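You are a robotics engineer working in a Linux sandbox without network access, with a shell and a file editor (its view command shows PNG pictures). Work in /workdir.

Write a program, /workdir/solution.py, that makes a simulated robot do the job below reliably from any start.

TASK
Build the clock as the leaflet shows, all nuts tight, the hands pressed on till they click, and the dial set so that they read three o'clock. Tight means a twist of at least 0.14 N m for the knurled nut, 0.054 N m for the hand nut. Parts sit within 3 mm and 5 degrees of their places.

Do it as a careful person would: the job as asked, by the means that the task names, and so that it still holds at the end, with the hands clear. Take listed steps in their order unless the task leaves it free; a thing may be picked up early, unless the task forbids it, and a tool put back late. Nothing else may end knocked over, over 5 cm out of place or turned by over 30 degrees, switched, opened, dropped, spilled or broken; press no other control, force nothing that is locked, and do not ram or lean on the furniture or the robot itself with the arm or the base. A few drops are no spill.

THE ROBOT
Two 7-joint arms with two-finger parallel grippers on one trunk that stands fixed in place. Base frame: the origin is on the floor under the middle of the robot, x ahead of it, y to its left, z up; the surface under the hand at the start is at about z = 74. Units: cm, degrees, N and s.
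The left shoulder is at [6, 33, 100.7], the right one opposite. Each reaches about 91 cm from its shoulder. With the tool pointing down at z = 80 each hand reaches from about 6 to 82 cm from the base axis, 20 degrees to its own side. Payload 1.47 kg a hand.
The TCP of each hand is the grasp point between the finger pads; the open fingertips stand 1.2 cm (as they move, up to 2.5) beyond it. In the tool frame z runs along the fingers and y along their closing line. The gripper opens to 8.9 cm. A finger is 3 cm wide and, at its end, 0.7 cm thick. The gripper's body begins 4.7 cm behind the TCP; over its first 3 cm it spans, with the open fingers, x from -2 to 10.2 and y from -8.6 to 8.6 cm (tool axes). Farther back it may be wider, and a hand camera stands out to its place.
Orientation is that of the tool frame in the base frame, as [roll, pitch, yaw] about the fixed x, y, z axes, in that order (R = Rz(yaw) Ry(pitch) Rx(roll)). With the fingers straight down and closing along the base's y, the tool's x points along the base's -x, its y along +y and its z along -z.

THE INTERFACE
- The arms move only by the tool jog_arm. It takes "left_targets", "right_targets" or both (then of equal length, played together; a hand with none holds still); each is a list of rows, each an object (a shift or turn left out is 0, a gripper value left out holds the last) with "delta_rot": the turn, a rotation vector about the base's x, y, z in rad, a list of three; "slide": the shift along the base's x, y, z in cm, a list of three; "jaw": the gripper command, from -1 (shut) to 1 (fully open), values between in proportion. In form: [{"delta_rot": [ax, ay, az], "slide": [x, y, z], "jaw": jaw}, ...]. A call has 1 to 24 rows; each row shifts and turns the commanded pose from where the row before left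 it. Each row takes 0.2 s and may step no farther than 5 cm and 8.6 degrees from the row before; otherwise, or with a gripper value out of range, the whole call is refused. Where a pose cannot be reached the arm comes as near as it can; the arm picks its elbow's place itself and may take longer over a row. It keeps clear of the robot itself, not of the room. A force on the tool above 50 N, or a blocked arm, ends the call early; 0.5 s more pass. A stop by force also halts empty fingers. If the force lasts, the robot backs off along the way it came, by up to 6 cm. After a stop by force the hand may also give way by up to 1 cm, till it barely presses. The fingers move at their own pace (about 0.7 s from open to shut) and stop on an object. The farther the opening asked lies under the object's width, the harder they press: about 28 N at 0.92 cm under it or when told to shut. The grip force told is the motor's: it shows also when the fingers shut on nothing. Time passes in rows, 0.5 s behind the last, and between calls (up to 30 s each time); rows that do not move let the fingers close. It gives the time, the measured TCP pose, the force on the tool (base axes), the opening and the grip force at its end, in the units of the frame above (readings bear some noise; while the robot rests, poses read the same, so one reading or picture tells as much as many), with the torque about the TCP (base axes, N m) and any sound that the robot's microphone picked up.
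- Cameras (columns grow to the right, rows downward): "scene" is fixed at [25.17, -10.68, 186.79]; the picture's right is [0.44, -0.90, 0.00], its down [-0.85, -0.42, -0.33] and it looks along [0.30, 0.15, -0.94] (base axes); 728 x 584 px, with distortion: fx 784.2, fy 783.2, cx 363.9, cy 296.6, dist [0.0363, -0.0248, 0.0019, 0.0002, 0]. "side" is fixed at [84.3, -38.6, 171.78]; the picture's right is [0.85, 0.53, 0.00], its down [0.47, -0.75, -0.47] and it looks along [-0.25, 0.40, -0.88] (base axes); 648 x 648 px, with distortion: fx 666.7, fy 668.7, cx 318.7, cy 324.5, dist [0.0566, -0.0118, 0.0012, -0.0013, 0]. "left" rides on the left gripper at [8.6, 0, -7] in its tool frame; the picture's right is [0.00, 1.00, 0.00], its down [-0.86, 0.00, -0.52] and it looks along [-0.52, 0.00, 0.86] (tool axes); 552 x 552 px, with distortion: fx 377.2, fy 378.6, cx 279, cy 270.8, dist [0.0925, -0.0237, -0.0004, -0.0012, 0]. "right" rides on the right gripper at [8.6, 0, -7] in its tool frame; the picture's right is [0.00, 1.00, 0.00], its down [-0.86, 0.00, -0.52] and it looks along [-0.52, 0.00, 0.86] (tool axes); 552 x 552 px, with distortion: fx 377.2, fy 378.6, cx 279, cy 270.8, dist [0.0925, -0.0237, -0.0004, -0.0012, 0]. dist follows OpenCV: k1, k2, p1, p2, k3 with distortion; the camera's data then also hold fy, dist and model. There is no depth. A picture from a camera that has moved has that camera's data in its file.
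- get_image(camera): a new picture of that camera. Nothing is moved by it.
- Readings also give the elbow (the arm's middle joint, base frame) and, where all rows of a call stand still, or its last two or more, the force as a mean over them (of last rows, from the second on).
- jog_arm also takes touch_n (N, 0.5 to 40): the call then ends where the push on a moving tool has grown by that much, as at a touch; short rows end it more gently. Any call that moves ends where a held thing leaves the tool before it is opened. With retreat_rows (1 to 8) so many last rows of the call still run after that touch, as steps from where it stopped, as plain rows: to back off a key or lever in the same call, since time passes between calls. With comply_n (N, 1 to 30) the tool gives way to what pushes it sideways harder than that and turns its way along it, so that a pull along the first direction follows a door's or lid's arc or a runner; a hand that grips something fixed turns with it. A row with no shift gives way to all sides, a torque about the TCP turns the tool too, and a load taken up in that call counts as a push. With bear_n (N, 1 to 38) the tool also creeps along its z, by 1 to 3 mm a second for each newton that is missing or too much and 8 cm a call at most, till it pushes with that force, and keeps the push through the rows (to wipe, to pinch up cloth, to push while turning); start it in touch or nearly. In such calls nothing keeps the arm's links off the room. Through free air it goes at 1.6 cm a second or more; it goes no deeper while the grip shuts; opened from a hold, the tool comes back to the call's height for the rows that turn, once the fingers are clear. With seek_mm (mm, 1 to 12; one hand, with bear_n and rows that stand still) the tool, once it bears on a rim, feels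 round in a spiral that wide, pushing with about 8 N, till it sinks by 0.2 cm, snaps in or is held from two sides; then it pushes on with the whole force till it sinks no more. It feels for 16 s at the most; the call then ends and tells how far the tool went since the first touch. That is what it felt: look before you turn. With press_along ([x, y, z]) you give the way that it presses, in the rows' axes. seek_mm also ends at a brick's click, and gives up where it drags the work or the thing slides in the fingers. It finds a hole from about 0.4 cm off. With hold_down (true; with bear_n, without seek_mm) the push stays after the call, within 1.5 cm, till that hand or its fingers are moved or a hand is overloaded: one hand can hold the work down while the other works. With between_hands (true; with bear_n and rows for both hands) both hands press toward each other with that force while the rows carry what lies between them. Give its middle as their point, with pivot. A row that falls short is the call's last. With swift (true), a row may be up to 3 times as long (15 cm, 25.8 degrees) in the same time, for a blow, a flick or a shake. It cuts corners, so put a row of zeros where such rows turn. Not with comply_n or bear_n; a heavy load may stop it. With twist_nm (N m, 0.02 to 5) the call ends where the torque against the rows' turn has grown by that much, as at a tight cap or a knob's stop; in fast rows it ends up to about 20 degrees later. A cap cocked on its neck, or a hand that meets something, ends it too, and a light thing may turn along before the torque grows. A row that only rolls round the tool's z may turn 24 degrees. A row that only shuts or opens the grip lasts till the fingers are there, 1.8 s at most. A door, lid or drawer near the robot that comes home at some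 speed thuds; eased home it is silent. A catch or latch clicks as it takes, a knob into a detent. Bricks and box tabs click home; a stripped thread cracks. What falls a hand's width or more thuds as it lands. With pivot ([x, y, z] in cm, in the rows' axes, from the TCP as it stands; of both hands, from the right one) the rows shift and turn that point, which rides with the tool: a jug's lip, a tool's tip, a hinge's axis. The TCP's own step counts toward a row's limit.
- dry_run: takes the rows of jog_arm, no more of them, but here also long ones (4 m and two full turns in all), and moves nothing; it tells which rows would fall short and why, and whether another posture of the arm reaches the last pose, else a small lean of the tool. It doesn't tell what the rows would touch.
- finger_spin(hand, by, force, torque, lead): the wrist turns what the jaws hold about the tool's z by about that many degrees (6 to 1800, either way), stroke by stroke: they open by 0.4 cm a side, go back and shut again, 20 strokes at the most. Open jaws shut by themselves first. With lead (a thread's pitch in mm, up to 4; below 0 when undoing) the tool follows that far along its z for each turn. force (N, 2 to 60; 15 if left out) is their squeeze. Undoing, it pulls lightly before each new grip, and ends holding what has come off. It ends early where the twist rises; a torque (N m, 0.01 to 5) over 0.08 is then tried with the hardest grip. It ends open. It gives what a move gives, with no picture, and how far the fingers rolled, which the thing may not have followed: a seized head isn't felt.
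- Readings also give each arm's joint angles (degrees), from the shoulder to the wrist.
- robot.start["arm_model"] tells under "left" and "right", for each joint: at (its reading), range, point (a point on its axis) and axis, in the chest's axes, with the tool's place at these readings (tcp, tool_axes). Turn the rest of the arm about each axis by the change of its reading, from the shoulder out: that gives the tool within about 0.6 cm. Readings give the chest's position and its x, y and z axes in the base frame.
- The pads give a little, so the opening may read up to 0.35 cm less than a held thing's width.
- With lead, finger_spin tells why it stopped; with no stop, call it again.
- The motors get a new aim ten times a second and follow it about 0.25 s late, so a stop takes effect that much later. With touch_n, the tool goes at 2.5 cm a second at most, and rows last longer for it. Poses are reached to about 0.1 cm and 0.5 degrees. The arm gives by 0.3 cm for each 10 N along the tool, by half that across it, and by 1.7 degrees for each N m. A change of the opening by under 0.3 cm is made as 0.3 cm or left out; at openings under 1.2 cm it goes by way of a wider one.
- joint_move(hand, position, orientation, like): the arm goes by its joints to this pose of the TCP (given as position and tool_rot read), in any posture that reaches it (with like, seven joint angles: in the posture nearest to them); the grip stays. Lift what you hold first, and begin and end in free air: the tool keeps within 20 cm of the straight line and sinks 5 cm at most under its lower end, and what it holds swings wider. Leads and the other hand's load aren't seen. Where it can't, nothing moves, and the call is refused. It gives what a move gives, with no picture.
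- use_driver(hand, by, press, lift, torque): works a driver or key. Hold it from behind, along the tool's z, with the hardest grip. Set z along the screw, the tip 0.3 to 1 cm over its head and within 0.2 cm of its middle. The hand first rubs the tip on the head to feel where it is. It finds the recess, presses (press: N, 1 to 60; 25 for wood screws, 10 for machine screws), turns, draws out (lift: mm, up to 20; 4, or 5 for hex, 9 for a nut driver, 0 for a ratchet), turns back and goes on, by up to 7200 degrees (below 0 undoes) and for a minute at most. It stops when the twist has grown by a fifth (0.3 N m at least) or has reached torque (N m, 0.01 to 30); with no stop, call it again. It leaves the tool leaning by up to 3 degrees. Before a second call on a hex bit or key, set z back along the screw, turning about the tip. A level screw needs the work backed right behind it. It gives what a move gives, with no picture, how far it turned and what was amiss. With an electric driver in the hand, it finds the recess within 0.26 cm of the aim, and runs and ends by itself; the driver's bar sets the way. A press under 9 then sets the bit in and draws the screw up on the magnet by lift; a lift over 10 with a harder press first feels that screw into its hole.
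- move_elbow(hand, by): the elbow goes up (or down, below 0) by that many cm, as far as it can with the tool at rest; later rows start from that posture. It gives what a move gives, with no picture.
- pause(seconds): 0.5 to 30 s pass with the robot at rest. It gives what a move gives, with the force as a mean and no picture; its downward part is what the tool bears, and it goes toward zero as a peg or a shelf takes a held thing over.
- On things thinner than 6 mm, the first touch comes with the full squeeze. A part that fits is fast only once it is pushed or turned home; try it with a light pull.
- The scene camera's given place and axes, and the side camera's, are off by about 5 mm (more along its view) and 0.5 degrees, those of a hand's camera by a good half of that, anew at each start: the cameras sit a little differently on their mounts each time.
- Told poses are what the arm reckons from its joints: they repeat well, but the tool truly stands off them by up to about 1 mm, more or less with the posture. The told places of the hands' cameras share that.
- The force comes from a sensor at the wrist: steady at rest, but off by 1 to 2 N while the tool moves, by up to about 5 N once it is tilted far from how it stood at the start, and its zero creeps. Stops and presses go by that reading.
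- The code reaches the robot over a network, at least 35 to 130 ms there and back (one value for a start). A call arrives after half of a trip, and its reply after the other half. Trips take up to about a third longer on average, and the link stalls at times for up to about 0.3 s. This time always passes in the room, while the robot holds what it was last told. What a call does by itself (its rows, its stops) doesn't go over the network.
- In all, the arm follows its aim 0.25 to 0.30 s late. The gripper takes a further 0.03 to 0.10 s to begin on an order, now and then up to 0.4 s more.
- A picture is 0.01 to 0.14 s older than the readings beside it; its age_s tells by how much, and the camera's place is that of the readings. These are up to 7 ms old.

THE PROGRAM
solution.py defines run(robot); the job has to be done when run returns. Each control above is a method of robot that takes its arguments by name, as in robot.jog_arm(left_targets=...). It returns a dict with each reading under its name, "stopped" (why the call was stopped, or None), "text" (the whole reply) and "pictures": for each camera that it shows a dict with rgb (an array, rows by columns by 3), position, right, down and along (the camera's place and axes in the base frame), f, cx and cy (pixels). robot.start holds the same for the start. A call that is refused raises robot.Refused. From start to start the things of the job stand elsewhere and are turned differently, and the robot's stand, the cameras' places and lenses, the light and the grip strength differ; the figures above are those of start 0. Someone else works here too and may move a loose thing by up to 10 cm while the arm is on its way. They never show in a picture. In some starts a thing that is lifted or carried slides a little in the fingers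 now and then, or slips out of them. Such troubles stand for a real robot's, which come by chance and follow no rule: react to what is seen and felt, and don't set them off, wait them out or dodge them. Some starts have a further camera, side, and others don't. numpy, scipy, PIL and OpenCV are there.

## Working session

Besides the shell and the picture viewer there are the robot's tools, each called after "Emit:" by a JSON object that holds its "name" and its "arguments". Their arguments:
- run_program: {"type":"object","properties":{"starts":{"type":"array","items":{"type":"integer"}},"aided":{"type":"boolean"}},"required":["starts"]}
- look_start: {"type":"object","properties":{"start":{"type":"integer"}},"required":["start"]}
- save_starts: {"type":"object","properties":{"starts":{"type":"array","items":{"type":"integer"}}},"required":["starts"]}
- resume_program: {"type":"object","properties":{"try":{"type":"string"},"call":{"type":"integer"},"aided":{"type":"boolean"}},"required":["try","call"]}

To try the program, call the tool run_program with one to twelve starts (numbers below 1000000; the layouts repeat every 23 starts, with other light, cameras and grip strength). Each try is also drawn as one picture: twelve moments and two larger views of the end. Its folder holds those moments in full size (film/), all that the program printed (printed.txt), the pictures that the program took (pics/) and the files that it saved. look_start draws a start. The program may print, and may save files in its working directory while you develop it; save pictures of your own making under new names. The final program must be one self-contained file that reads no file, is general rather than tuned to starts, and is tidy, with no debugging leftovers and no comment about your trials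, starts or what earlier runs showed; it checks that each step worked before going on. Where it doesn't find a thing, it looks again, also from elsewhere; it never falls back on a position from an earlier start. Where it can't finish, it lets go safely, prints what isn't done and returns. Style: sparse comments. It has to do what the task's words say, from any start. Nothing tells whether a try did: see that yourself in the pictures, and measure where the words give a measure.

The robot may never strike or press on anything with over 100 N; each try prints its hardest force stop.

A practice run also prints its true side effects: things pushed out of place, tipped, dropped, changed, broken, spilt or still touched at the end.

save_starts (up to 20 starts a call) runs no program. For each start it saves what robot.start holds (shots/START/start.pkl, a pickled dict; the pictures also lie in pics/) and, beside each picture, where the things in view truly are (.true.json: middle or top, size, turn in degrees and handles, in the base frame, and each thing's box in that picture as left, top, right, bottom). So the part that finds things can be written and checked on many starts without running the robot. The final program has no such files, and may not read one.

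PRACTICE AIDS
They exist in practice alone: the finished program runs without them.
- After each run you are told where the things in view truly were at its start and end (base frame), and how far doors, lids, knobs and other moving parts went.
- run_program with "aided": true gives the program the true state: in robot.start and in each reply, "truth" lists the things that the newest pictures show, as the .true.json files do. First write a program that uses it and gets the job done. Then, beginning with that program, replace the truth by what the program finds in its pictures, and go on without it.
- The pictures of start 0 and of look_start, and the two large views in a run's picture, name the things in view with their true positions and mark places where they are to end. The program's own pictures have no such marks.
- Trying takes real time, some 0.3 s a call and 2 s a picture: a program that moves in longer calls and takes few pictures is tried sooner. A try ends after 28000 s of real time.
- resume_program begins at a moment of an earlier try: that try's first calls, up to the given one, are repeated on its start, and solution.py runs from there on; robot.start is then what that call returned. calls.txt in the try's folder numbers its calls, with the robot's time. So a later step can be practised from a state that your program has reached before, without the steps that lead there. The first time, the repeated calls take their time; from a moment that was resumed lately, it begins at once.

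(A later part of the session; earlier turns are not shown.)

```bash
cd /workdir; sed -n 1,345p dev/src/g_job.py
```

```text
# ---------------------------------------------------------------- the job

@dataclass
class Step:
    """A part's place on the plinth. Heights are those of its foot."""
    kind: str
    at: tuple
    entry: float        # just over its pin
    rest: float         # where it stops when it is put on
    seat: float = None  # where it ends after screwing or pressing
    lead: float = 0
    torque: float = 0

    def __post_init__(self):
        self.seat = self.seat or self.rest


@dataclass
class Plan:
    cost: float
    thing: Thing
    arm: Arm
    grip: Grip
    hold: np.ndarray    # the tool's pose in the part's frame
    direct: bool        # whether the part can be fitted with this hold

    @property
    def tool(self):
        return self.thing.pose @ self.hold

    def load(self):
        return Load(self.thing.kind, inverse(self.hold), grip=self.grip, origin=self.tool)


def nut_step(at, stud_top):
    return Step("knurled nut", at, stud_top, stud_top - 0.63, stud_top - 1.22, 1.0, 0.22)


STEPS = [Step(kind, at, 11.5 if at == CENTRE_PIN else 6.6, 2.5) for kind, at in PINS.items()] + [
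    Step("front plate", CENTRE_PIN, 11.5, 6.8),
    nut_step(PILLARS[0], 8.4), nut_step(PILLARS[1], 8.4),
    Step("bell", BELL_PILLAR, 6.3, 4.6), nut_step(BELL_PILLAR, 7.65),
    Step("chapter ring", CENTRE_PIN, 8.5, 8.0),
    Step("hour hand", CENTRE_PIN, 11.5, 8.7, 8.5), Step("minute hand", CENTRE_PIN, 11.5, 9.7, 9.5),
    Step("hand nut", CENTRE_PIN, 11.5, 11.05, 10.55, 0.8, 0.11),
]
POINTERS = ("anchor", *HANDS)
OVER_PINS = 12.7
UPRIGHT_REACH, FULL_REACH = 69.6, 88.0
SEEN, SURE = 0.22, 0.5


class Workshop:
    """What is where on the table, and the plans that follow from it."""

    def __init__(self, robot):
        self.arms = [Arm(robot, side) for side in ("left", "right")]
        self.todo = list(STEPS)
        self.plinth = self.ground = None
        self.loose, self.fitted, self.doubts, self.misses = [], [], [], []
        self.handled, self.brought = set(), False

    def other(self, arm):
        return self.arms[arm is self.arms[0]]

    def built(self):
        return [Thing(thing.kind, self.plinth.pose @ thing.pose) for thing in self.fitted]

    def large(self):
        return [self.plinth] + [thing for thing in self.loose if thing.kind in LARGE]

    def clutter(self, but=None):
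        things = [self.plinth, *self.built(), *(thing for thing in self.loose if thing is not but)]
        return np.vstack([self.ground.low] + [thing.cloud() for thing in things])

    def obstacles(self, near=None, but=None):
        cloud = np.vstack([self.ground.bulky, self.clutter(but)])
        return cloud if near is None else cloud[np.linalg.norm(cloud[:, :2] - near[:2], axis=1) < 34]

    def goal(self, step, height, yaw=0):
        return self.plinth.pose @ shift(*step.at, height) @ turn(Z, yaw)

    def in_place(self, thing, step):
        x, y, z = (inverse(self.goal(step, 0)) @ thing.pose)[:3, 3]
        leaning = np.radians(tilt(thing.pose)) * thing.shape.radius > 0.4
        return np.hypot(x, y) < 0.45 and step.seat - 0.5 < z < step.rest + 0.3 and not leaning

    # -------- looking

    def survey(self, variant):
        """Looks at the whole table from above with both hands, each time from slightly other places."""
        near, far, inner = ((42, 73, 9), (37, 66, 3), (48, 71, 15))[variant % 3]
        for arm in sorted(self.arms, key=lambda arm: -abs(arm.pose[1, 3])):
            arm.park()
        views = []
        for arm in self.arms:
            arm.grip(OPEN)
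            ys = np.linspace(arm.home[1, 3], np.sign(arm.home[1, 3]) * inner, 3)
            pictures = [arm.picture()]
            for x, y in [(near, y) for y in ys[1:]] + [(far, y) for y in ys[::-1]]:
                arm.swing(arm.lookout(x, y))
                pictures.append(arm.picture())
            arm.swing(arm.home)
            if arm.mount is None:
                arm.green = table_colour(pictures)
                mount, score = camera_mount(pictures, arm.green)
                arm.mount = mount if score > 0.5 else CAMERA
            views += [arm.view(picture) for picture in pictures]
        self.find_plinth(views)
        clock = [self.plinth] + self.built()
        within_reach = np.any([np.linalg.norm(CELLS - arm.shoulder, axis=1) < FULL_REACH for arm in self.arms], 0)
        self.loose = take_stock([step.kind for step in self.todo], views, clock, self.doubts, within_reach)
        self.ground = Ground(views, clock + self.loose)

    def find_plinth(self, views):
        poses = [thing.pose for thing in search("plinth", views, [], keep=2)[:1]]
        if self.fitted:
            poses = [pose @ turn(Z, 180 * (pose[:3, 0] @ self.plinth.pose[:3, 0] < 0)) for pose in poses]
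            poses.append(self.plinth.pose)
        fits = [fit_clock(pose, self.fitted, min(views, key=lambda view: apart(view.pose, pose))) for pose in poses]
        if not fits or max(thing.score for thing in fits) < SEEN:
            raise Setback("the plinth is not to be seen")
        self.plinth = max(fits, key=Thing.credit)

    def track_plinth(self, view, load=None):
        found = fit_clock(self.plinth.pose, self.fitted, view, load)
        if found.score < SEEN:
            raise Setback("the plinth is not where it was")
        self.plinth = found

    def track(self, thing, views):
        """Measures a loose part anew and tells whether it lies as before."""
        kind, toppled = thing.kind, tilt(thing.pose) > 25
        tops = [None] if thing.astray else tops_under(kind, thing.middle, self.large())
        found = settle(kind, thing.pose, views, tops, 0.6)
        if toppled and len(views) == 1:
            found = likeliest([found, identify(kind, found.pose, views, tops)], views)
        last = windows(thing.shape, found.pose, views[-1:])
        score = min(found.score, 1.6 * agreement(thing.shape, found.pose[None], last, 0.1)[0])
        least = 0.27 if toppled or thing.astray or len(views) > 1 else 0.4
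        if score < least - 0.06 * min(2, sum(thing.resembles(doubt) for doubt in self.doubts)):
            self.doubts.append(thing)
            raise Setback(f"the {kind} is not where it was seen")
        shifted = np.linalg.norm(found.middle - thing.middle)
        turned = np.degrees(np.linalg.norm(rotation_between(thing.pose, found.pose)))
        thing.pose, thing.score = found.pose, found.score
        return shifted < 1.0 and turned < 10

    def search_clock(self, step):
        """Looks closely for a part that has come to lie somewhere on the clock, and returns it or None."""
        arm = min(self.arms, key=lambda arm: np.linalg.norm(arm.shoulder - self.plinth.pose[:2, 3]))
        self.other(arm).park()
        views = []
        for x, y, _ in apply(self.plinth.pose, [(-8, 3, 0), (0, -6, 0), (8, 3, 0)]):
            arm.swing(arm.lookout(min(x, 72), y, 106))
            views.append(arm.look())
            self.track_plinth(views[-1])
        return search_astray(step.kind, views, [self.plinth] + self.built(), self.doubts)

    def inspect(self, view, step, yaw, height):
        """How the part sits in its place, in the plinth's frame; None if it is not to be seen there."""
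        shape, goal = SHAPES[step.kind], self.goal(step, height, yaw)
        views = windows(shape, goal, [view])
        if not views:
            return None
        if step.kind in POINTERS:
            goal = best_yaw(shape, goal, views, np.arange(-180, 180, 2), 0.1)
        ring = step.kind == "chapter ring"
        spread = (0.1, 0.1, 0.25 if ring else 0.1, 0, 0, shape.period and 2)
        pose, score = fit(shape, goal, views, spread, grains_for(step.kind, goal, views, 0.6))
        least = {"chapter ring": 0.45, "centre wheel": 0.12}.get(step.kind, SEEN + 0.1 * (step.kind in POINTERS))
        if score < least or ring and (pose - goal)[2, 3] > 0.27:
            return None
        return Thing(step.kind, inverse(self.plinth.pose) @ pose, score)

    # -------- planning

    def fitting_costs(self, arm, step, tools):
        grip, axis = GRIPS[step.kind], self.goal(step, 0)[:3, 3]
        cloud = self.obstacles(axis)
        cloud = cloud[np.linalg.norm(cloud[:, :2] - axis[:2], axis=1) > 0.85]
        beside = [shift(z=OVER_PINS - step.seat) @ tools]
        costs = tool_costs(arm, self.other(arm), tools, beside, swept_boxes(grip.width, grip.width + 0.9), cloud)
        cameras = (tools @ CAMERA)[:, :2, 3]
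        return costs + np.linalg.norm(cameras - self.plinth.pose[:2, 3], axis=1) / 12

    def picking_costs(self, arm, thing, grip, holds):
        tools = thing.pose @ holds
        leans = np.degrees(np.arccos(np.clip(-tools[:, 2, 2], -1, 1)))
        costs, use = np.full(len(holds), np.inf), leans < 62
        beside = [tools[use] @ shift(z=-POISED), shift(z=LIFT) @ tools[use]]
        costs[use] = tool_costs(arm, self.other(arm), tools[use], beside, swept_boxes(grip.width, grip.opening),
                                self.obstacles(thing.middle, but=thing))
        for miss in self.misses:
            costs += 4 * ((np.linalg.norm(tools[:, :3, 3] - miss[:3, 3], axis=1) < 1.5)
                          & (np.sum(tools[:, :3, :3] * miss[:3, :3], axis=(1, 2)) > 2.8))
        return costs + leans / 30 + 0.2 * (apart(arm.pose, arm.home) < 1)

    def direct_costs(self, arm, step, holds, pitches):
        """The cost of fitting the part with each hold."""
        period = SHAPES[step.kind].period
        costs, use = np.full(len(holds), np.inf), np.abs(pitches) <= GRIPS[step.kind].steepest
        for yaw in range(0, 360, period or 360):
            costs[use] = np.minimum(costs[use], self.fitting_costs(arm, step, self.goal(step, step.seat, yaw) @ holds[use]))
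        if not period:
            costs = np.repeat(costs.reshape(-1, AZIMUTHS).min(1), AZIMUTHS)
        return costs + np.abs(pitches) / 8

    def plan_pick(self, thing, step):
        """A grasp that also fits the part if there is one, else one that puts it down in a better way; or None."""
        families = [grasps(thing)]
        if tilt(thing.pose) > 25:
            families += [waist_grasps(thing, *waist) for waist in WAISTS.get(thing.kind, [])]
        plans = []
        for arm in self.arms:
            for grip, holds, pitches, costs in families:
                costs = costs + self.picking_costs(arm, thing, grip, holds)
                if grip is GRIPS[thing.kind]:
                    direct = costs + self.direct_costs(arm, step, holds, pitches)
                    plans.append(Plan(direct.min(), thing, arm, grip, holds[direct.argmin()], True))
                for pitch in set(pitches):
                    lean = min(abs(pitch - np.clip(pitch, -35, 70)), abs(wrap(pitch - 70)))
                    staged = np.where(pitches == pitch, costs, np.inf) + abs(pitch) / 30 + righting_cost(thing.kind, lean)
                    plans.append(Plan(staged.min() + (14 if grip.offset else 7), thing, arm, grip, holds[staged.argmin()], False))
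        for plan in sorted(plans, key=lambda plan: plan.cost):
            if np.isfinite(plan.cost) and (plan.direct or next(self.rests(plan.arm, step, plan.load(), thing), None) is not None):
                return plan
        return None

    def plan_fit(self, arm, step):
        """The yaw on the plinth at which the held part is best put on, or None."""
        grip, load = GRIPS[step.kind], arm.held
        if load.grip is not grip or abs(load.pitch) > grip.steepest + 4:
            return None
        yaws = np.arange(0, 360, load.shape.period or 10)
        tools = np.array([self.goal(step, step.seat, yaw) for yaw in yaws]) @ inverse(load.pose)
        costs = self.fitting_costs(arm, step, tools) - 0.2 * tools[:, :3, 0] @ arm.pose[:3, 0]
        return yaws[costs.argmin()] if np.isfinite(costs.min()) else None

    def rests(self, arm, step, load, but=None):
        """Yields tool poses for putting a held part on the bare table, as upright as may be and in easy reach."""
        cloud, target = self.obstacles(but=but), self.goal(step, 0)[:2, 3]
        bare = self.ground.bare.reshape(len(CELL_XS), -1) & (height_map(cloud) == TABLE)
        room = cv2.distanceTransform(np.pad(bare, 1).astype(np.uint8), cv2.DIST_L2, 3)[1:-1, 1:-1]
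        fitter = min(self.arms, key=lambda arm: np.linalg.norm(arm.shoulder - target))
        cells = CELLS[(room.ravel() > 2) & (CELLS % 3 == 0).all(1) & (np.abs(CELLS[:, 1]) < 45)]
        distances = np.linalg.norm(cells - fitter.shoulder, axis=1)
        awkward = np.maximum(0, np.abs(distances - 47) - 10) / 4 + np.linalg.norm(cells - target, axis=1) / 40
        boxes, options = swept_boxes(load.grip.width, load.grip.opening), []
        for lean in (np.clip(load.pitch, -52, 74), 0, 30, 45, 55, 62, 70, -20, -28, -35, -42):
            part = aimed(0, lean) @ load.pose
            foot = apply(part, load.shape.cloud)[:, 2].min()
            fall = max(0, foot - lowest_point(aimed(0, lean), boxes) + 0.12)
            base = shift(*-apply(part, load.shape.middle)[:2], TABLE + fall - foot) @ aimed(0, lean)
            options.append((righting_cost(load.kind, tilt(part)) + 4 * fall, base))
        for trouble, base in sorted(options, key=lambda option: option[0]):
            tools = np.tile([turn(Z, yaw) @ base for yaw in range(0, 360, 30)], (len(cells), 1, 1))
            tools[:, :2, 3] += np.repeat(cells, 12, 0)
            outline = apply(load.pose, load.shape.cloud[::len(load.shape.cloud) // 60 + 1])
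            margins = room[cell_index(outline @ tools[:, :3, :3].transpose(0, 2, 1) + tools[:, None, :3, 3])].min(1)
            costs = np.repeat(awkward, 12) + np.maximum(0, (8 if trouble > 10 else 6) - margins) / 2
            costs -= 0.15 * np.sum(tools[:, :3, :3] * load.origin[:3, :3], axis=(1, 2))
            order = np.argsort(costs, kind="stable")
            order = order[(margins[order] > 1.5) & (np.repeat(distances, 12)[order] < 66)]
            for batch in np.array_split(order[:720], 6):
                beside = [shift(z=LIFT) @ tools[batch], tools[batch] @ shift(z=-LIFT)]
                total = costs[batch] + tool_costs(arm, self.other(arm), tools[batch], beside, boxes, cloud)
                yield from (tools[batch[i]] for i in np.argsort(total)[:4] if np.isfinite(total[i]))


class Job(Workshop):
    """The moves that build the clock."""

    # -------- a part in the fingers

    def gauge(self, arm, view, leaning=False):
        """Measures how the part sits in the fingers."""
        load = arm.held
        pose = view.tool @ load.pose
        across = np.cross(view.tool[:3, 1], pose[:3, 2])
        across /= np.linalg.norm(across)
        axes = frame(apply(view.tool, (0, 0, tip(load.grip.width) - 0.5)),
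                     np.c_[across, np.cross(pose[:3, 2], across), pose[:3, 2]])
        views = windows(load.shape, pose, [view])
        spin, sway = load.shape.period and 1.0, 4 if load.grip.high - load.grip.low < 0.8 else 1
        spread = (0.2, 0.1, 0.1, sway, 3, 2 * spin) if leaning else (0.12, 0.05, 0, 0, 0, 1.5 * spin)
        pose, load.score = fit(load.shape, pose, views, spread, grains_for(load.kind, pose, views, 1.0)[-3:], axes)
        load.pose = load.gauged = inverse(view.tool) @ pose
        load.view = view

    def recheck(self, arm):
        """Takes a picture, and allows for it if the part has slid or turned in the fingers."""
        load, view = arm.held, arm.look()
        shape, grip = load.shape, load.grip
        slide, likeness = slide_between(shape, load.gauged, load.view, view, max(0.6, grip.high - grip.low))
        if likeness > 0.35:
            load.pose = inverse(view.tool) @ shift(z=-slide * (abs(slide) > 0.12)) @ view.tool @ load.gauged
        pose = view.tool @ load.pose
        views = windows(shape, pose, [view])
        grains = grains_for(load.kind, pose, views, 1.0)[-3:]
        spread = (0.15, 0.05, 0.15, 3, 5, shape.period and (3 if load.kind in LARGE else 8))
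        turned, score = fit(shape, pose, views, spread, grains, view.tool @ shift(z=tip(grip.width) - 0.5))
        if score > max(0.45, agreement(shape, pose[None], views, grains[-1])[0] + 0.22):
            load.pose = load.gauged = inverse(view.tool) @ turned
            load.view = view
        return view

    def pick(self, step):
        """Takes up a loose part for this step and returns the arm that holds it."""
        things = [thing for thing in self.loose if thing.kind == step.kind]
        if not things:
            self.doubts = [doubt for doubt in self.doubts if doubt.kind != step.kind]
            raise Setback(f"no {step.kind} is to be seen")
        for _ in range(4):
            plans = [plan for thing in things if (plan := self.plan_pick(thing, step))]
            if not plans:
                self.doubts += things
                raise Setback(f"the {step.kind} cannot be grasped where it lies")
            plan = min(plans, key=lambda plan: plan.cost - 8 * plan.thing.credit())
            self.other(plan.arm).park()
            plan.arm.travel(plan.arm.standing_back(plan.tool), opening=OPEN)
            views = [plan.arm.look()]
            if self.track(plan.thing, views):
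                plan.arm.go(plan.tool @ shift(z=-POISED), opening=plan.grip.opening)
                if self.track(plan.thing, views + [plan.arm.look()]) and plan.arm.reach([plan.tool])[0][0]:
                    self.grasp(plan)
                    return plan.arm
            things = [plan.thing]
        raise Setback(f"the {step.kind} does not lie still")

    def close_on(self, arm, tool, grip):
        """Goes in along the tool and shuts the fingers; tells whether something of the right width is between them."""
        arm.go(tool @ shift(z=-3.5))
        arm.glide(tool, step=0.7, touch_n=7)
        return apart(arm.pose, tool) < 0.45 and abs(arm.grip(0) - grip.width) < 0.4

    def grasp(self, plan):
        arm, thing, lean = plan.arm, plan.thing, tilt(plan.thing.pose)
        # A flat ring on the bare table is caught only by fingertips that brush the table.
        flat = thing.kind == "chapter ring" and thing.pose[2, 3] < TABLE + 0.2
        if not self.close_on(arm, shift(z=-0.17 * flat) @ plan.tool, plan.grip):
            self.misses.append(plan.tool)
            raise Setback(f"the fingers missed the {thing.kind}")
```

```bash
cd /workdir; sed -n 346,700p dev/src/g_job.py
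```

```text
        self.loose.remove(thing)
        self.handled.add(thing.kind)
        arm.held = plan.load()
        arm.held.pose = shift(z=(inverse(arm.pose) @ plan.tool)[2, 3]) @ arm.held.pose
        if lean < 25:
            self.gauge(arm, arm.look(), lean > 1)
        else:
            arm.held.gauged, arm.held.view = arm.held.pose, arm.look()
        if not arm.lift(LIFT, 1.0):
            arm.glide(plan.tool, step=0.5, touch_n=15)
            self.let_go(arm, plan.grip.opening)
            self.doubts.append(thing)
            raise Setback(f"the {thing.kind} is caught on something")

    def carry(self, arm, *goals):
        """Takes the held part to the first of the goals that has a low way, else over the top to the first of all."""
        clutter = self.clutter()
        for goal in goals:
            if (path := low_path(arm, self.other(arm), goal, clutter, self.ground)) is not None:
                if not arm.follow(path):
                    break
                arm.go(goal, step=2.0)
                return goal
        arm.travel(goals[0])
        return goals[0]

    def set_down(self, arm, step):
        """Puts the held part on a free spot of the table, or else back where it lay; tells whether it stands."""
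        load = arm.held
        for _ in range(3):
            rests = list(islice(self.rests(arm, step, load), 8)) or [load.origin]
            alike = [rest for rest in rests if abs(rest[2, 2] - rests[0][2, 2]) < 0.01]
            tool = shift(z=-LIFT) @ self.carry(arm, *(shift(z=LIFT) @ rest for rest in alike))
            arm.glide(shift(z=1.2) @ tool, step=0.8, touch_n=5)
            arm.glide(shift(z=-0.15) @ tool, step=0.2, touch_n=3.5)
            if arm.pose[2, 3] < tool[2, 3] + 1.1:
                break
            self.ground.bare[np.linalg.norm(CELLS - tool[:2, 3], axis=1) < 5] = False
        self.let_go(arm, load.grip.opening)
        pose = tool @ load.pose
        self.loose.append(Thing(load.kind, shift(*pose[:2, 3], TABLE) @ turn(Z, heading(pose)), 0.5))
        arm.go(shift(z=0.15) @ arm.pose, shift(z=0.15) @ arm.pose @ shift(z=-LIFT), step=1.2)
        return tilt(pose) <= STEADY[load.kind]

    def let_go(self, arm, opening):
        arm.held = None
        arm.grip(opening)

    def draw_near(self):
        """Slides the plinth a little by its long pin if a pillar stands too far off for an upright hand."""
        pillars = apply(self.plinth.pose, at_height([*PILLARS, BELL_PILLAR], 0))[:, :2]

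        def farthest(slide):
            return np.min([np.linalg.norm(pillars + slide - arm.shoulder, axis=1) for arm in self.arms], 0).max()

        slides = [slide for length in (1.5, 2.5, 3.5, 4.3) for slide in spokes(24)[:, :2] * length
                  if farthest(slide) < UPRIGHT_REACH - 0.5]
        if farthest(0) < UPRIGHT_REACH or not slides or len(self.todo) < 4:
            return
        around = cKDTree(np.vstack([self.ground.low, self.ground.bulky] + [thing.cloud() for thing in self.loose])[:, :2])
        foot = self.plinth.pieces()[0][:, :2]
        slide = max(slides, key=lambda slide: min(2.5, around.query(foot + slide)[0].min()) - np.linalg.norm(slide) / 4)
        grip, pin = Grip(0.48, 8.9, 11), apply(self.plinth.pose, (*CENTRE_PIN, 0))
        arm = min(self.arms, key=lambda arm: np.linalg.norm(arm.shoulder - pin[:2]))
        facing = np.degrees(np.arctan2(*(arm.shoulder - pin[:2])[::-1]))
        hold = shift(*CENTRE_PIN, grip.low + tip(grip.width)) @ aimed(facing + 90 - heading(self.plinth.pose))
        self.other(arm).park()
        arm.travel(shift(z=5) @ self.plinth.pose @ hold, opening=4.0)
        self.track_plinth(arm.look())
        held = self.close_on(arm, self.plinth.pose @ hold, grip)
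        if held:
            arm.glide(shift(*slide) @ arm.pose, step=0.3, touch_n=20)
        arm.grip(4.0)
        arm.go(shift(z=5) @ arm.pose)
        self.survey(0)

    # -------- putting a part on

    def aim(self, arm, step, yaw, height):
        return self.goal(step, height, yaw) @ inverse(arm.held.pose)

    def height(self, arm):
        return (inverse(self.plinth.pose) @ arm.pose @ arm.held.pose)[2, 3]

    def lower(self, arm, step):
        """Lets the part down its pin under a light push; tells whether it got to its rest."""
        ring = step.kind == "chapter ring"
        push = {"bear_n": 3 if ring else 4, "press_along": [0, 0, -1]}
        remedies = ["seek"] * 2 if step.lead else ["circle" if ring else "seek", "wiggle"] * 2
        gap = self.height(arm) - step.rest
        # A nut sinks so little that its height counts only once it has felt round for the stud.
        enough = -np.inf if step.lead else 0.2
        for _ in range(18):
            arm.jog([{}] * int(np.clip(6 * gap + 3, 3, 24)), comply_n=2, **push)
            before, gap = gap, self.height(arm) - step.rest
            if gap < -0.5:
                return False
            if before - gap > 0.12:
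                continue
            if gap > 0.2 or step.lead and len(remedies) < 2:
                self.recheck(arm)
                gap = self.height(arm) - step.rest
            if gap < enough:
                return True
            if not remedies:
                break
            remedy, enough = remedies.pop(0), 0.35
            if remedy == "seek" and (step.lead or gap > step.entry - step.rest - 0.45):
                if "held from two sides" not in str(arm.jog([{}] * 3, seek_mm=3, **push)):
                    enough = 0.22
            elif remedy == "circle":
                spiral = np.vstack([spokes(11) * 0.1, spokes(11) * 0.2, [0, 0, 0]])
                arm.jog([jog_row(slide) for slide in np.diff(spiral, axis=0, prepend=0)], comply_n=2.5, **push)
            else:
                swing = Z * np.radians(0.5 if step.kind in LARGE else 2.0)
                pivot = (arm.pose @ arm.held.pose)[:3, 3] - arm.pose[:3, 3]
                rows = [jog_row(0 * Z, way * swing) for way in [1] * 4 + [-1] * 8 + [1] * 4]
                arm.jog(rows, comply_n=2, pivot=pivot.tolist(), **push)
            gap = self.height(arm) - step.rest
        return False

    def put_on(self, arm, step, yaw):
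        """Puts the held part on its pin and keeps hold of it."""
        self.carry(arm, self.aim(arm, step, yaw, OVER_PINS))
        self.brought = True
        for _ in range(2):
            self.track_plinth(self.recheck(arm), arm.held)
            arm.go(self.aim(arm, step, yaw, OVER_PINS))
            if step.entry < OVER_PINS - 2:
                arm.go(self.aim(arm, step, yaw, step.entry + 0.9), step=1.0, touch_n=6)
                self.track_plinth(self.recheck(arm), arm.held)
            arm.go(self.aim(arm, step, yaw, step.entry + 0.8), self.aim(arm, step, yaw, step.entry + 0.25), step=0.4)
            if self.lower(arm, step):
                # The part on its pin tells more exactly than any picture where the plinth stands.
                error = (arm.pose @ arm.held.pose - self.goal(step, 0))[:2, 3]
                self.plinth.pose = shift(*error) @ self.plinth.pose
                return
            if not arm.lift(step.entry + 1.2 - self.height(arm), 0.4, comply_n=2):
                # What would lift the clock is on its pin.
                arm.jog([{}] * 5, bear_n=4, comply_n=2, press_along=[0, 0, -1])
                return
            arm.go(shift(z=OVER_PINS - self.height(arm)) @ arm.pose)
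        raise Setback(f"the {step.kind} does not go onto its pin")

    def place(self, step):
        """Fetches a part and puts it on; returns the arm, its hold of the part, and the part's yaw on the plinth."""
        for _ in range(5):
            arm = self.pick(step)
            if (yaw := self.plan_fit(arm, step)) is not None:
                hold = inverse(arm.held.pose)
                self.put_on(arm, step, yaw)
                return arm, hold, yaw
            if not self.set_down(arm, step):
                self.survey(0)
        raise Setback(f"no grasp was found with which the {step.kind} can be fitted")

    def feel_for(self, step):
        """Like place, for a part that is in its place already; None if the fingers do not find it there."""
        grip, holds, pitches, costs = grasps(Thing(step.kind, self.goal(step, step.rest)))
        holds, costs = holds[pitches == 0], costs[pitches == 0]
        options = [(costs + self.fitting_costs(arm, step, self.goal(step, step.seat) @ holds), arm) for arm in self.arms]
        costs, arm = min(options, key=lambda option: option[0].min())
        if not np.isfinite(costs.min()):
            return None
        hold = holds[costs.argmin()]
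        self.other(arm).park()
        arm.travel(self.goal(step, OVER_PINS) @ hold, opening=4.5 + grip.offset / 2)
        self.track_plinth(arm.look())
        arm.go(self.goal(step, OVER_PINS) @ hold, opening=grip.width + 1.0)
        if self.close_on(arm, self.goal(step, step.rest) @ hold, grip):
            return arm, hold, 0
        self.withdraw(arm, step)
        return None

    def withdraw(self, arm, step):
        """Opens the fingers, lifts them over the pins and takes a picture."""
        opening, top = GRIPS[step.kind].width + 0.9, self.plinth.pose[2, 3] + OVER_PINS + 3.5
        self.let_go(arm, max(opening, arm.read("opening")))
        arm.go(shift(z=2.0) @ arm.pose, step=0.8)
        arm.go(shift(z=max(2.0, top - arm.pose[2, 3])) @ arm.pose, opening=max(4.5, opening))
        return arm.look()

    # -------- making it fast

    def screw(self, arm, step, hold):
        """Runs the nut down till the twist has risen to the torque wanted."""
        self.let_go(arm, GRIPS[step.kind].width + 0.8)
        spot = frame(self.goal(step, step.rest)[:3, 3]) @ turn(Z, heading(arm.pose @ inverse(hold)))
        arm.glide(spot @ shift(*-hold[:2, 3]) @ hold, step=0.3, touch_n=5)
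        rolled = 0
        while rolled < 360 * (10 * (step.rest - step.seat) / step.lead + 2):
            stopped = arm.command("finger_spin", hand=arm.side, by=1100, lead=step.lead, torque=step.torque)
            rolled += max(90, abs(arm.reply["fingers rolled"]))
            if "torque" in str(stopped):
                return
            if stopped:
                break
        raise Setback(f"the {step.kind} does not come tight")

    def true_up(self, arm, step, hold, view, height, within):
        """Turns a part on its pin till it points as the leaflet shows."""
        grip = GRIPS[step.kind]
        for _ in range(8):
            if (seen := self.inspect(view, step, 0, height)) is None:
                break
            error = wrap(heading(seen.pose))
            if abs(error) < within:
                return
            # The fingers keep clear of the arms or the blade, and of as much of the clock as they can.
            turned = np.clip(error, -40, 40)
            start = self.goal(step, height + 0.03, turned)
            arm.go(shift(z=3.5) @ start @ hold, opening=grip.width + 0.9)
            if not self.close_on(arm, start @ hold, grip):
                break
            arm.go(*(start @ turn(Z, -turned * share) @ hold for share in (0.25, 0.5, 0.75, 1)))
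            view = self.withdraw(arm, step)
        raise Setback(f"the {step.kind} does not point the right way")

    def press(self, arm, step):
        """Presses a hand home with the fingertips on its boss; tells whether it clicked."""
        gap = 0.75
        x, y = arm.pose[:2, 0]
        boss = frame(self.goal(step, step.rest + 1.0)[:3, 3]) @ aimed(np.degrees(np.arctan2(y, x))) @ shift(z=-tip(gap))
        arm.go(shift(z=3.2) @ boss, opening=1.5)
        arm.go(shift(z=0.4) @ boss, step=1.0)
        arm.grip(gap)
        for force in (8, 16, 24, 32, 38, None):
            if force:
                arm.jog([{}] * 5, bear_n=force, comply_n=3)
            else:
                arm.jog([jog_row(-0.06 * Z)] * 4 + [{}] * 2)
            if clicked := "snap" in str(arm.reply.get("heard")):
                break
        arm.glide(shift(z=0.5 + 0.07 * max(0, arm.read("force")[2])) @ arm.pose, step=0.5, comply_n=3)
        return clicked

    def is_fast(self, arm, step, hold):
        """Tries a hand with a light pull."""
        tool = self.goal(step, step.seat + 0.1) @ hold
        arm.go(shift(z=3.5) @ tool, opening=GRIPS[step.kind].width + 0.9)
        if not self.close_on(arm, tool, GRIPS[step.kind]):
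            return False
        resists = arm.glide(shift(z=0.5) @ tool, step=0.05, touch_n=3) is not None
        arm.glide(tool, step=0.1, touch_n=6)
        return resists

    def perform(self, step, placed):
        arm, hold, yaw = placed
        if step.lead:
            self.screw(arm, step, hold)
        view = self.withdraw(arm, step)
        if step.kind in POINTERS:
            self.true_up(arm, step, hold, view, step.rest, 1.8)
        elif not self.inspect(view, step, yaw, step.seat) and (step.kind == "chapter ring" or not step.lead):
            if step.kind == "chapter ring" or not (placed := self.feel_for(step)):
                raise Setback(f"the {step.kind} is not in its place")
            self.withdraw(placed[0], step)
        if step.seat < step.rest and not step.lead:
            fast = self.press(arm, step)
            view = self.withdraw(arm, step)
            if not fast:
                fast = self.is_fast(arm, step, hold)
                view = self.withdraw(arm, step)
            if not fast:
                raise Setback(f"the {step.kind} does not click home")
            self.true_up(arm, step, hold, view, step.seat, 2.8)
        self.fitted.append(Thing(step.kind, shift(*step.at, step.seat) @ turn(Z, yaw)))

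    # -------- the whole

    def clear_hands(self, step):
        for arm in self.arms:
            if arm.held:
                self.set_down(arm, step)
            elif arm.mount is not None and arm.pose[2, 3] < CRUISE - 3:
                arm.grip(min(OPEN, arm.read("opening") + 1.0))
                arm.glide(arm.pose @ shift(z=-LIFT), step=1.0)

    def start_over(self, step, setbacks):
        """Takes stock anew. If the part may be on the clock, looks there, and takes hold of it if it is in its place."""
        self.clear_hands(step)
        self.survey(max(0, setbacks - 1))
        self.draw_near()
        wanted = sum(other.kind == step.kind for other in self.todo)
        weakest = sorted([thing.credit() for thing in self.loose if thing.kind == step.kind] + [0] * wanted)[-wanted]
        if not (self.brought or step.kind in self.handled and weakest < SURE):
            return None
        found = self.search_clock(step)
        there = found and self.in_place(found, step)
        astray = found and not there and found.credit() > weakest
        doubtful = max(weakest, found.credit() if astray else 0) < SURE
        placed = self.feel_for(step) if there or doubtful and (self.brought or not weakest) else None
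        self.brought = placed is not None
        if astray and not placed:
            self.loose.append(found)
        return placed

    def leave(self, step):
        """Frees and parks both hands; a part that cannot be carried off is lowered where it is."""
        for attempt in range(4):
            try:
                for arm in self.arms:
                    if arm.held and attempt > 1:
                        arm.glide(shift(z=TABLE - arm.pose[2, 3]) @ arm.pose, step=0.4, touch_n=4)
                        self.let_go(arm, arm.held.grip.opening)
                self.clear_hands(step)
                for arm in self.arms:
                    arm.park()
                return
            except Setback as setback:
                print(f"setback: {setback}")

    def build(self):
        setbacks = 0
        while self.todo and setbacks < 12:
            step = self.todo[0]
            try:
                placed = self.start_over(step, setbacks) if setbacks or self.plinth is None else None
                self.perform(step, placed or self.place(step))
                print(f"fitted the {step.kind}")
                self.todo.pop(0)
                setbacks, self.brought = 0, False
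            except Setback as setback:
                print(f"setback: {setback}")
                setbacks += 1
        self.leave(step)
        print("not done: " + ", ".join(step.kind for step in self.todo) if self.todo else "the clock is built")


def run(robot):
    Job(robot).build()
```

```bash
cd /workdir/dev; cat hook.py; cat build.sh; cat rv.py; cat ed.py; cat tr.sh tk.sh; ls; ls /workdir /workdir/runs 2>/dev/null | head -80
```

```text
# ================================================================ development hook
import pickle, time, traceback, json, os, resource
CFG = json.load(open('/workdir/dev/cfg.json'))
np.set_printoptions(precision=2, suppress=True, linewidth=200)
_NAME = {'clock plinth': 'plinth', 'wheel board': 'board', 'spring barrel': 'barrel', 'clock anchor': 'anchor', 'clock bell': 'bell'}
_T = open('trace.txt', 'w', buffering=1)
_S = dict(n=0, t=0, truth=[], pics=0, depth=0, all=[])
_print = print
def note(*a): _print(*a, file=_T)
def print(*a):
    note('##', *a)
    if not str(a[0]).startswith(('fitted', '  ')): _print('[%d]' % _S['n'], str(a[0]).replace('setback: ', '')[:75])

class Proxy:
    def __init__(s, robot, start): s.r, s.start, s.Refused = robot, start, robot.Refused
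    def __getattr__(s, name):
        def call(**k):
            try: r = getattr(s.r, name)(**k)
            except s.Refused as e:
                note('   .refused', name, e); raise
            _S['n'] += 1; _S['t'] = r.get('t', _S['t'])
            if name == 'get_image':
                _S['pics'] += 1; _S['truth'] = [t for t in r.get('truth') or [] if 'centre' in t]; _S['all'] += _S['truth']
                p = r['pictures'][k['camera']]; p['n'] = _S['n']
                pickle.dump((dict(p, rgb=cv2.imencode('.png', p['rgb'])[1]), _S['truth'], {q: v for q, v in r.items() if q not in ('pictures', 'truth', 'text')}), open('p%04d.pkl' % _S['n'], 'wb'))
                note('   .%d pic %s' % (_S['n'], k['camera']))
                return r
            h = k.get('hand') or ('left' if 'left_targets' in k else 'right')
            rows = k.get(h + '_targets', [])
            o = {q: (np.round(v, 1).tolist() if isinstance(v, list) else v) for q, v in k.items() if q not in ('hand', h + '_targets', 'orientation', 'position', 'like', 'press_along')}
            note('   .%d %.0fs %s %s%d %s p%s F%s w%.2f J%s %s %s' % (_S['n'], _S['t'], name[:5], h[0], len(rows), o or '', np.array(r[h + '_position']), np.array(r[h + '_force']).round(1), r[h + '_opening'],
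                 np.array(r[h + '_joint angles']).round().astype(int).tolist(), 'STOP ' + r['stopped'] if r['stopped'] else '', 'HEARD ' + str(r['heard']) if r.get('heard') else ''))
            if name == 'finger_spin' or 'seek_mm' in k: note('    ', {q: v for q, v in r.items() if q not in ('text', 'pictures', 'truth', 't', 'stopped') and not q.startswith(('left', 'right', 'chest'))})
            return r
        return call

def versus(kind, pose, pool=None):
    sh = SHAPES[kind]; c = (sh.cloud.min(0) + sh.cloud.max(0)) / 2; p = apply(pose, c)
    C = [t for t in (pool or _S['truth']) if _NAME.get(t['name'], t['name']) == kind]
    o = '%s at %s y%.0f t%.0f' % (kind, pose[:3, 3], heading(pose), tilt(pose))
    if not C: return o
    t = min(C[::-1], key=lambda t: np.linalg.norm(p - t['centre']))
    return o + ' | err %s y%.1f true tilt %s foot %s' % (p - t['centre'], wrap(heading(pose) - t['yaw'], sh.period) if sh.period else 0, t['tilt'], t['foot_top_z'][0])

def after(cls, name, report):
    old = getattr(cls, name)
    def new(self, *a, **k):
        t0 = time.process_time(); out = old(self, *a, **k)
        note('%s(%.1fs):' % (name, time.process_time() - t0), report(self, out, *a, **k)); return out
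    setattr(cls, name, new)

exec(open('/workdir/dev/reports.py').read())

def snapshot(job):
    robots = [a.robot for a in job.arms]
    for a in job.arms: a.robot = None; a.reply = {k: v for k, v in a.reply.items() if k not in ('pictures',)}
    pickle.dump({k: ([dict(a.__dict__, held=None) for a in v] if k == 'arms' else plain(v)) for k, v in job.__dict__.items()}, open('state%d.pkl' % _S['n'], 'wb'))
    for a, r in zip(job.arms, robots): a.robot = r
def plain(v):
    if isinstance(v, list): return [plain(x) for x in v]
    if isinstance(v, (Thing, Step, Ground)): return ('@', type(v).__name__, {k: plain(x) for k, x in v.__dict__.items()})
    return v
def unplain(v):
    if isinstance(v, list): return [unplain(x) for x in v]
    if isinstance(v, tuple) and v and isinstance(v[0], str) and v[0] == '@':
        o = object.__new__(globals()[v[1]]); o.__dict__.update({k: unplain(x) for k, x in v[2].items()}); return o
    return v
_place = Job.place
def place(self, step):
    note('\n=== %s (call %d, %.0fs, cpu %.0f)' % (step.kind, _S['n'], _S['t'], time.process_time())); snapshot(self)
    _S['left'] = len(self.todo)
    if len(STEPS) - len(self.todo) >= CFG.get('until', 99): raise KeyboardInterrupt
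    return _place(self, step)
Job.place = place

def run(robot):
    try:
        if 'arm_model' in robot.start and not CFG.get('state'): job = Job(Proxy(robot, robot.start))
        else:
            st = pickle.load(open('/workdir/runs/' + CFG['state'], 'rb')); job = object.__new__(Job); px = Proxy(robot, robot.start)
            _S['n'] = int(CFG['state'].split('state')[1][:-4])
            job.__dict__.update({k: unplain(v) for k, v in st.items()}); job.arms = [object.__new__(Arm) for _ in range(2)]
            job.todo = STEPS[-len(job.todo):]; job.brought = False
            for a, d in zip(job.arms, st['arms']): a.__dict__.update(d); a.robot = px
        job.build()
    except KeyboardInterrupt: pass
    except Exception:
        note(traceback.format_exc()); _print(traceback.format_exc()[-700:])
    _print('calls %d pics %d sim %.0fs cpu %.0fs mem %dMB' % (_S['n'], _S['pics'], _S['t'], time.process_time(), resource.getrusage(0).ru_maxrss / 1024))
#!/bin/bash
# build.sh [dev]: concatenates src/*.py into dev/clock.py and solution.py
cd /workdir/dev; cat src/*.py > clock.py
if [ "$1" = dev ]; then cat clock.py hook.py > ../solution.py; elif [ "$1" = final ]; then cp clock.py ../solution.py; fi
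# helpers for looking into a run's folder
from clock import *
import pickle,glob,sys,time,json,os
from sheet import sheet,crop
np.set_printoptions(precision=2,suppress=True,linewidth=170)
NAME={'clock plinth':'plinth','wheel board':'board','spring barrel':'barrel','clock anchor':'anchor','clock bell':'bell'}
def rundir(r): return glob.glob(f'/workdir/runs/{r}')[0] if '_' in str(r) else sorted(glob.glob(f'/workdir/runs/*_start{r}'))[-1]
_st={}
def state(r,n=None):
    d=rundir(r); fs=sorted(glob.glob(d+'/state*.pkl'),key=lambda f:int(f.split('state')[-1][:-4]))
    f=[x for x in fs if n is None or int(x.split('state')[-1][:-4])<=n]; f=f[-1] if f else fs[0]
    if f not in _st: _st[f]=pickle.load(open(f,'rb'))
    return _st[f]
def pic(r,n):
    d=rundir(r); p,T,rep=pickle.load(open(d+'/p%04d.pkl'%n,'rb')); p['rgb']=cv2.imdecode(p['rgb'],1)
    import re; w={'l':OPEN,'r':OPEN}
    for l in open(d+'/trace.txt'):
        if m:=re.match(r'   \.\d+ \d+s \S+ ([lr])\d+ .* w([\d.]+) J',l): w[m[1]]=float(m[2])
        if l.startswith('   .%d pic'%n): side=l.split()[-1]; break
    a=state(r)['arms'][side=='right']
    for t in T: t['kind']=NAME.get(t['name'],t['name'])
    v=View(p,a['mount'],a['green'],w[side[0]],side); v.T=T; v.rep=rep
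    return v
def true_pose(v,kind,near=None):
    C=[t for t in v.T if t['kind']==kind]
    if not C: return None
    t=min(C,key=lambda t:0 if near is None else np.linalg.norm(np.subtract(t['centre'],near)))
    sh=SHAPES[kind]; c=(sh.cloud.min(0)+sh.cloud.max(0))/2
    return frame(t['centre'])@turn(Z,t['yaw'])@frame(-c)
def overlay(v,shape,pose,size=300,label=None,r=None):
    E=shape.edges; eye=apply(inverse(pose),v.pose[:3,3])-E[:,:3]; k=((eye*E[:,6:9]).sum(1)>0)^((eye*E[:,9:12]).sum(1)>0)
    u=v.pixels(apply(pose,E[k,:3])); c=(u.max(0)+u.min(0))/2; r=r or np.ptp(u,axis=0).max()*.65+4
    im=crop(v.rgb,c,r,size,label)
    for q in (u-c)*size/2/r+size/2: cv2.circle(im,tuple(np.round(q*16).astype(int)),16,(255,0,255),-1,cv2.LINE_AA,4)
    return im
def show(ims,cols=None): sheet(ims,cols or min(len(ims),3),'/workdir/view/a.png')
def pics(r): return sorted(int(f[-8:-4]) for f in glob.glob(rundir(r)+'/p[0-9]*.pkl'))
def survey_views(r): return [pic(r,n) for n in pics(r)[:12]]
def all_truth(V):
    out=[]
    for v in V:
        for t in v.T:
            if not any(o['name']==t['name'] and np.linalg.norm(np.subtract(o['centre'],t['centre']))<.5 for o in out): out.append(t)
    return out
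KINDS=[s.kind for s in STEPS]
import truth as TR
def unplain(v):
    if isinstance(v,list): return [unplain(x) for x in v]
    if isinstance(v,tuple) and v and isinstance(v[0],str) and v[0]=='@':
        o=object.__new__(globals()[v[1]]); o.__dict__.update({k:unplain(x) for k,x in v[2].items()}); return o
    return v
def job(r,n=None):
    st=state(r,n); j=object.__new__(Job); j.__dict__.update({k:unplain(v) for k,v in st.items()}); j.arms=[object.__new__(Arm) for _ in range(2)]
    j.todo=STEPS[-len(j.todo):]
    for a,d in zip(j.arms,st['arms']): a.__dict__.update(d)
    return j
def topmap(j,k=6):
    im=np.zeros((len(CELL_XS)*k,len(CELL_YS)*k,3),np.uint8); im[...,1]=cv2.resize(j.ground.bare.reshape(len(CELL_XS),-1).astype(np.uint8)*70,None,fx=k,fy=k,interpolation=0)
    def put(c,col):
        for p in c: cv2.circle(im,(int((p[1]-CELL_YS[0]+.5)*k),int((p[0]-CELL_XS[0]+.5)*k)),1,col(p),-1)
    put(np.vstack([j.ground.low,j.ground.bulky]),lambda p:(255,int(min(255,(p[2]-74)*12)),0))
    for t in [j.plinth]+j.loose: put(t.cloud(),lambda p:(90,140,255))
    return np.ascontiguousarray(im[::-1,::-1])
import sys
def sub(f,*pairs):
    p='/workdir/dev/'+(f if '.' in f else 'src/'+{'a':'a_base','b':'b_shapes','c':'c_vision','d':'d_find','e':'e_arm','f':'f_plan','g':'g_job'}[f]+'.py'); s=open(p).read()
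    for a,b in zip(pairs[::2],pairs[1::2]):
        if isinstance(a,tuple):
            i=s.index(a[0]); j=s.index(a[1],i+1) if a[1] else len(s); s=s[:i]+b+s[j:]
        else:
            assert s.count(a)==1,(s.count(a),a); s=s.replace(a,b)
    open(p,'w').write(s)
#!/bin/bash
# tr.sh run from to : trace lines between two call numbers
awk -v a=$2 -v b=$3 '/^   \.[0-9]+ /{n=substr($1,2)+0} n>=a&&n<=b' /workdir/runs/$1/trace.txt | grep -v '^   s0\|^$\| pic ' | sed "s/ J\[[^]]*\]//; s/'//g; s/\[ */[/g; s/ *\]/]/g; s/  */ /g; s/([0-9.]*s)//" | cut -c1-${4:-150}
#!/bin/bash
# tk.sh run from to kind : decisions only
awk -v a=$2 -v b=$3 '/^   \.[0-9]+ /{n=substr($1,2)+0} n>=a&&n<=b{print n" "$0}' /workdir/runs/$1/trace.txt | grep -E "plan_pick|track\(|search_clock|setback|gauge|lower|feel_for|inspect|   s0.*$4|STOP" | sed "s/ J\[[^]]*\]//; s/'//g; s/\[ */[/g; s/ *\]/]/g; s/  */ /g; s/([0-9.]*s)//; s/$4 at //; s/true tilt/T/; s/ foot.*//; s/stopped.*hand)//" | cut -c1-${5:-115}
__pycache__
bell.pkl
build.sh
c1.py
c2.py
c3.py
cal.pkl
cal0.pkl
cal1.pkl
cal20r.pkl
cam.py
cfg.json
clock.py
col.pkl
collect.py
data.py
e1.py
e2.py
e3.py
e4.py
e5.py
e6.py
ed.py
eng0.py
exp1.py
g.sh
hook.py
kin.py
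leaf.py
lib0.py
lv.py
m1.py
m2.py
m3.py
m4.py
o1.txt
o2.txt
old
q.py
q2.py
refit0.pkl
refit1.pkl
reports.py
rv.py
sheet.py
slides.pkl
src
stock
t1.py
t10.py
t11.py
t12.py
t13.py
t14.py
t15.py
t16.py
t17.py
t18.py
t19.py
t2.py
t20.py
t21.py
t22.py
t3.py
t4.py
t5.py
t6.py
t7.py
t8.py
t9.py
tk.sh
tr.sh
truth.py
ts.py
vt.py
x1.py
x2.py
/workdir:
dev
pics
runs
shots
solution.py
start0
view

/workdir/runs:
003_start13
004_start29
005_start20
006_start20
008_start46
008_start47
008_start48
008_start49
008_start50
008_start51
008_start52
008_start58
008_start61
008_start63
008_start64
008_start67
009_start58
010_start58
011_start58
012_start58
014_start46
014_start50
015_start48
015_start51
015_start52
015_start58
016_start47
016_start49
016_start53
016_start57
016_start59
016_start60
017_start47
017_start53
017_start57
017_start60
018_start60
019_start53
019_start60
019_start72
019_start82
020_start53
021_start70
021_start73
021_start77
021_start78
021_start79
022_start70
023_start84
023_start85
024_start71
024_start86
024_start87
024_start88
024_start89
024_start90
024_start91
025_start100
025_start102
025_start104
025_start114
025_start92
025_start94
025_start95
025_start97
```

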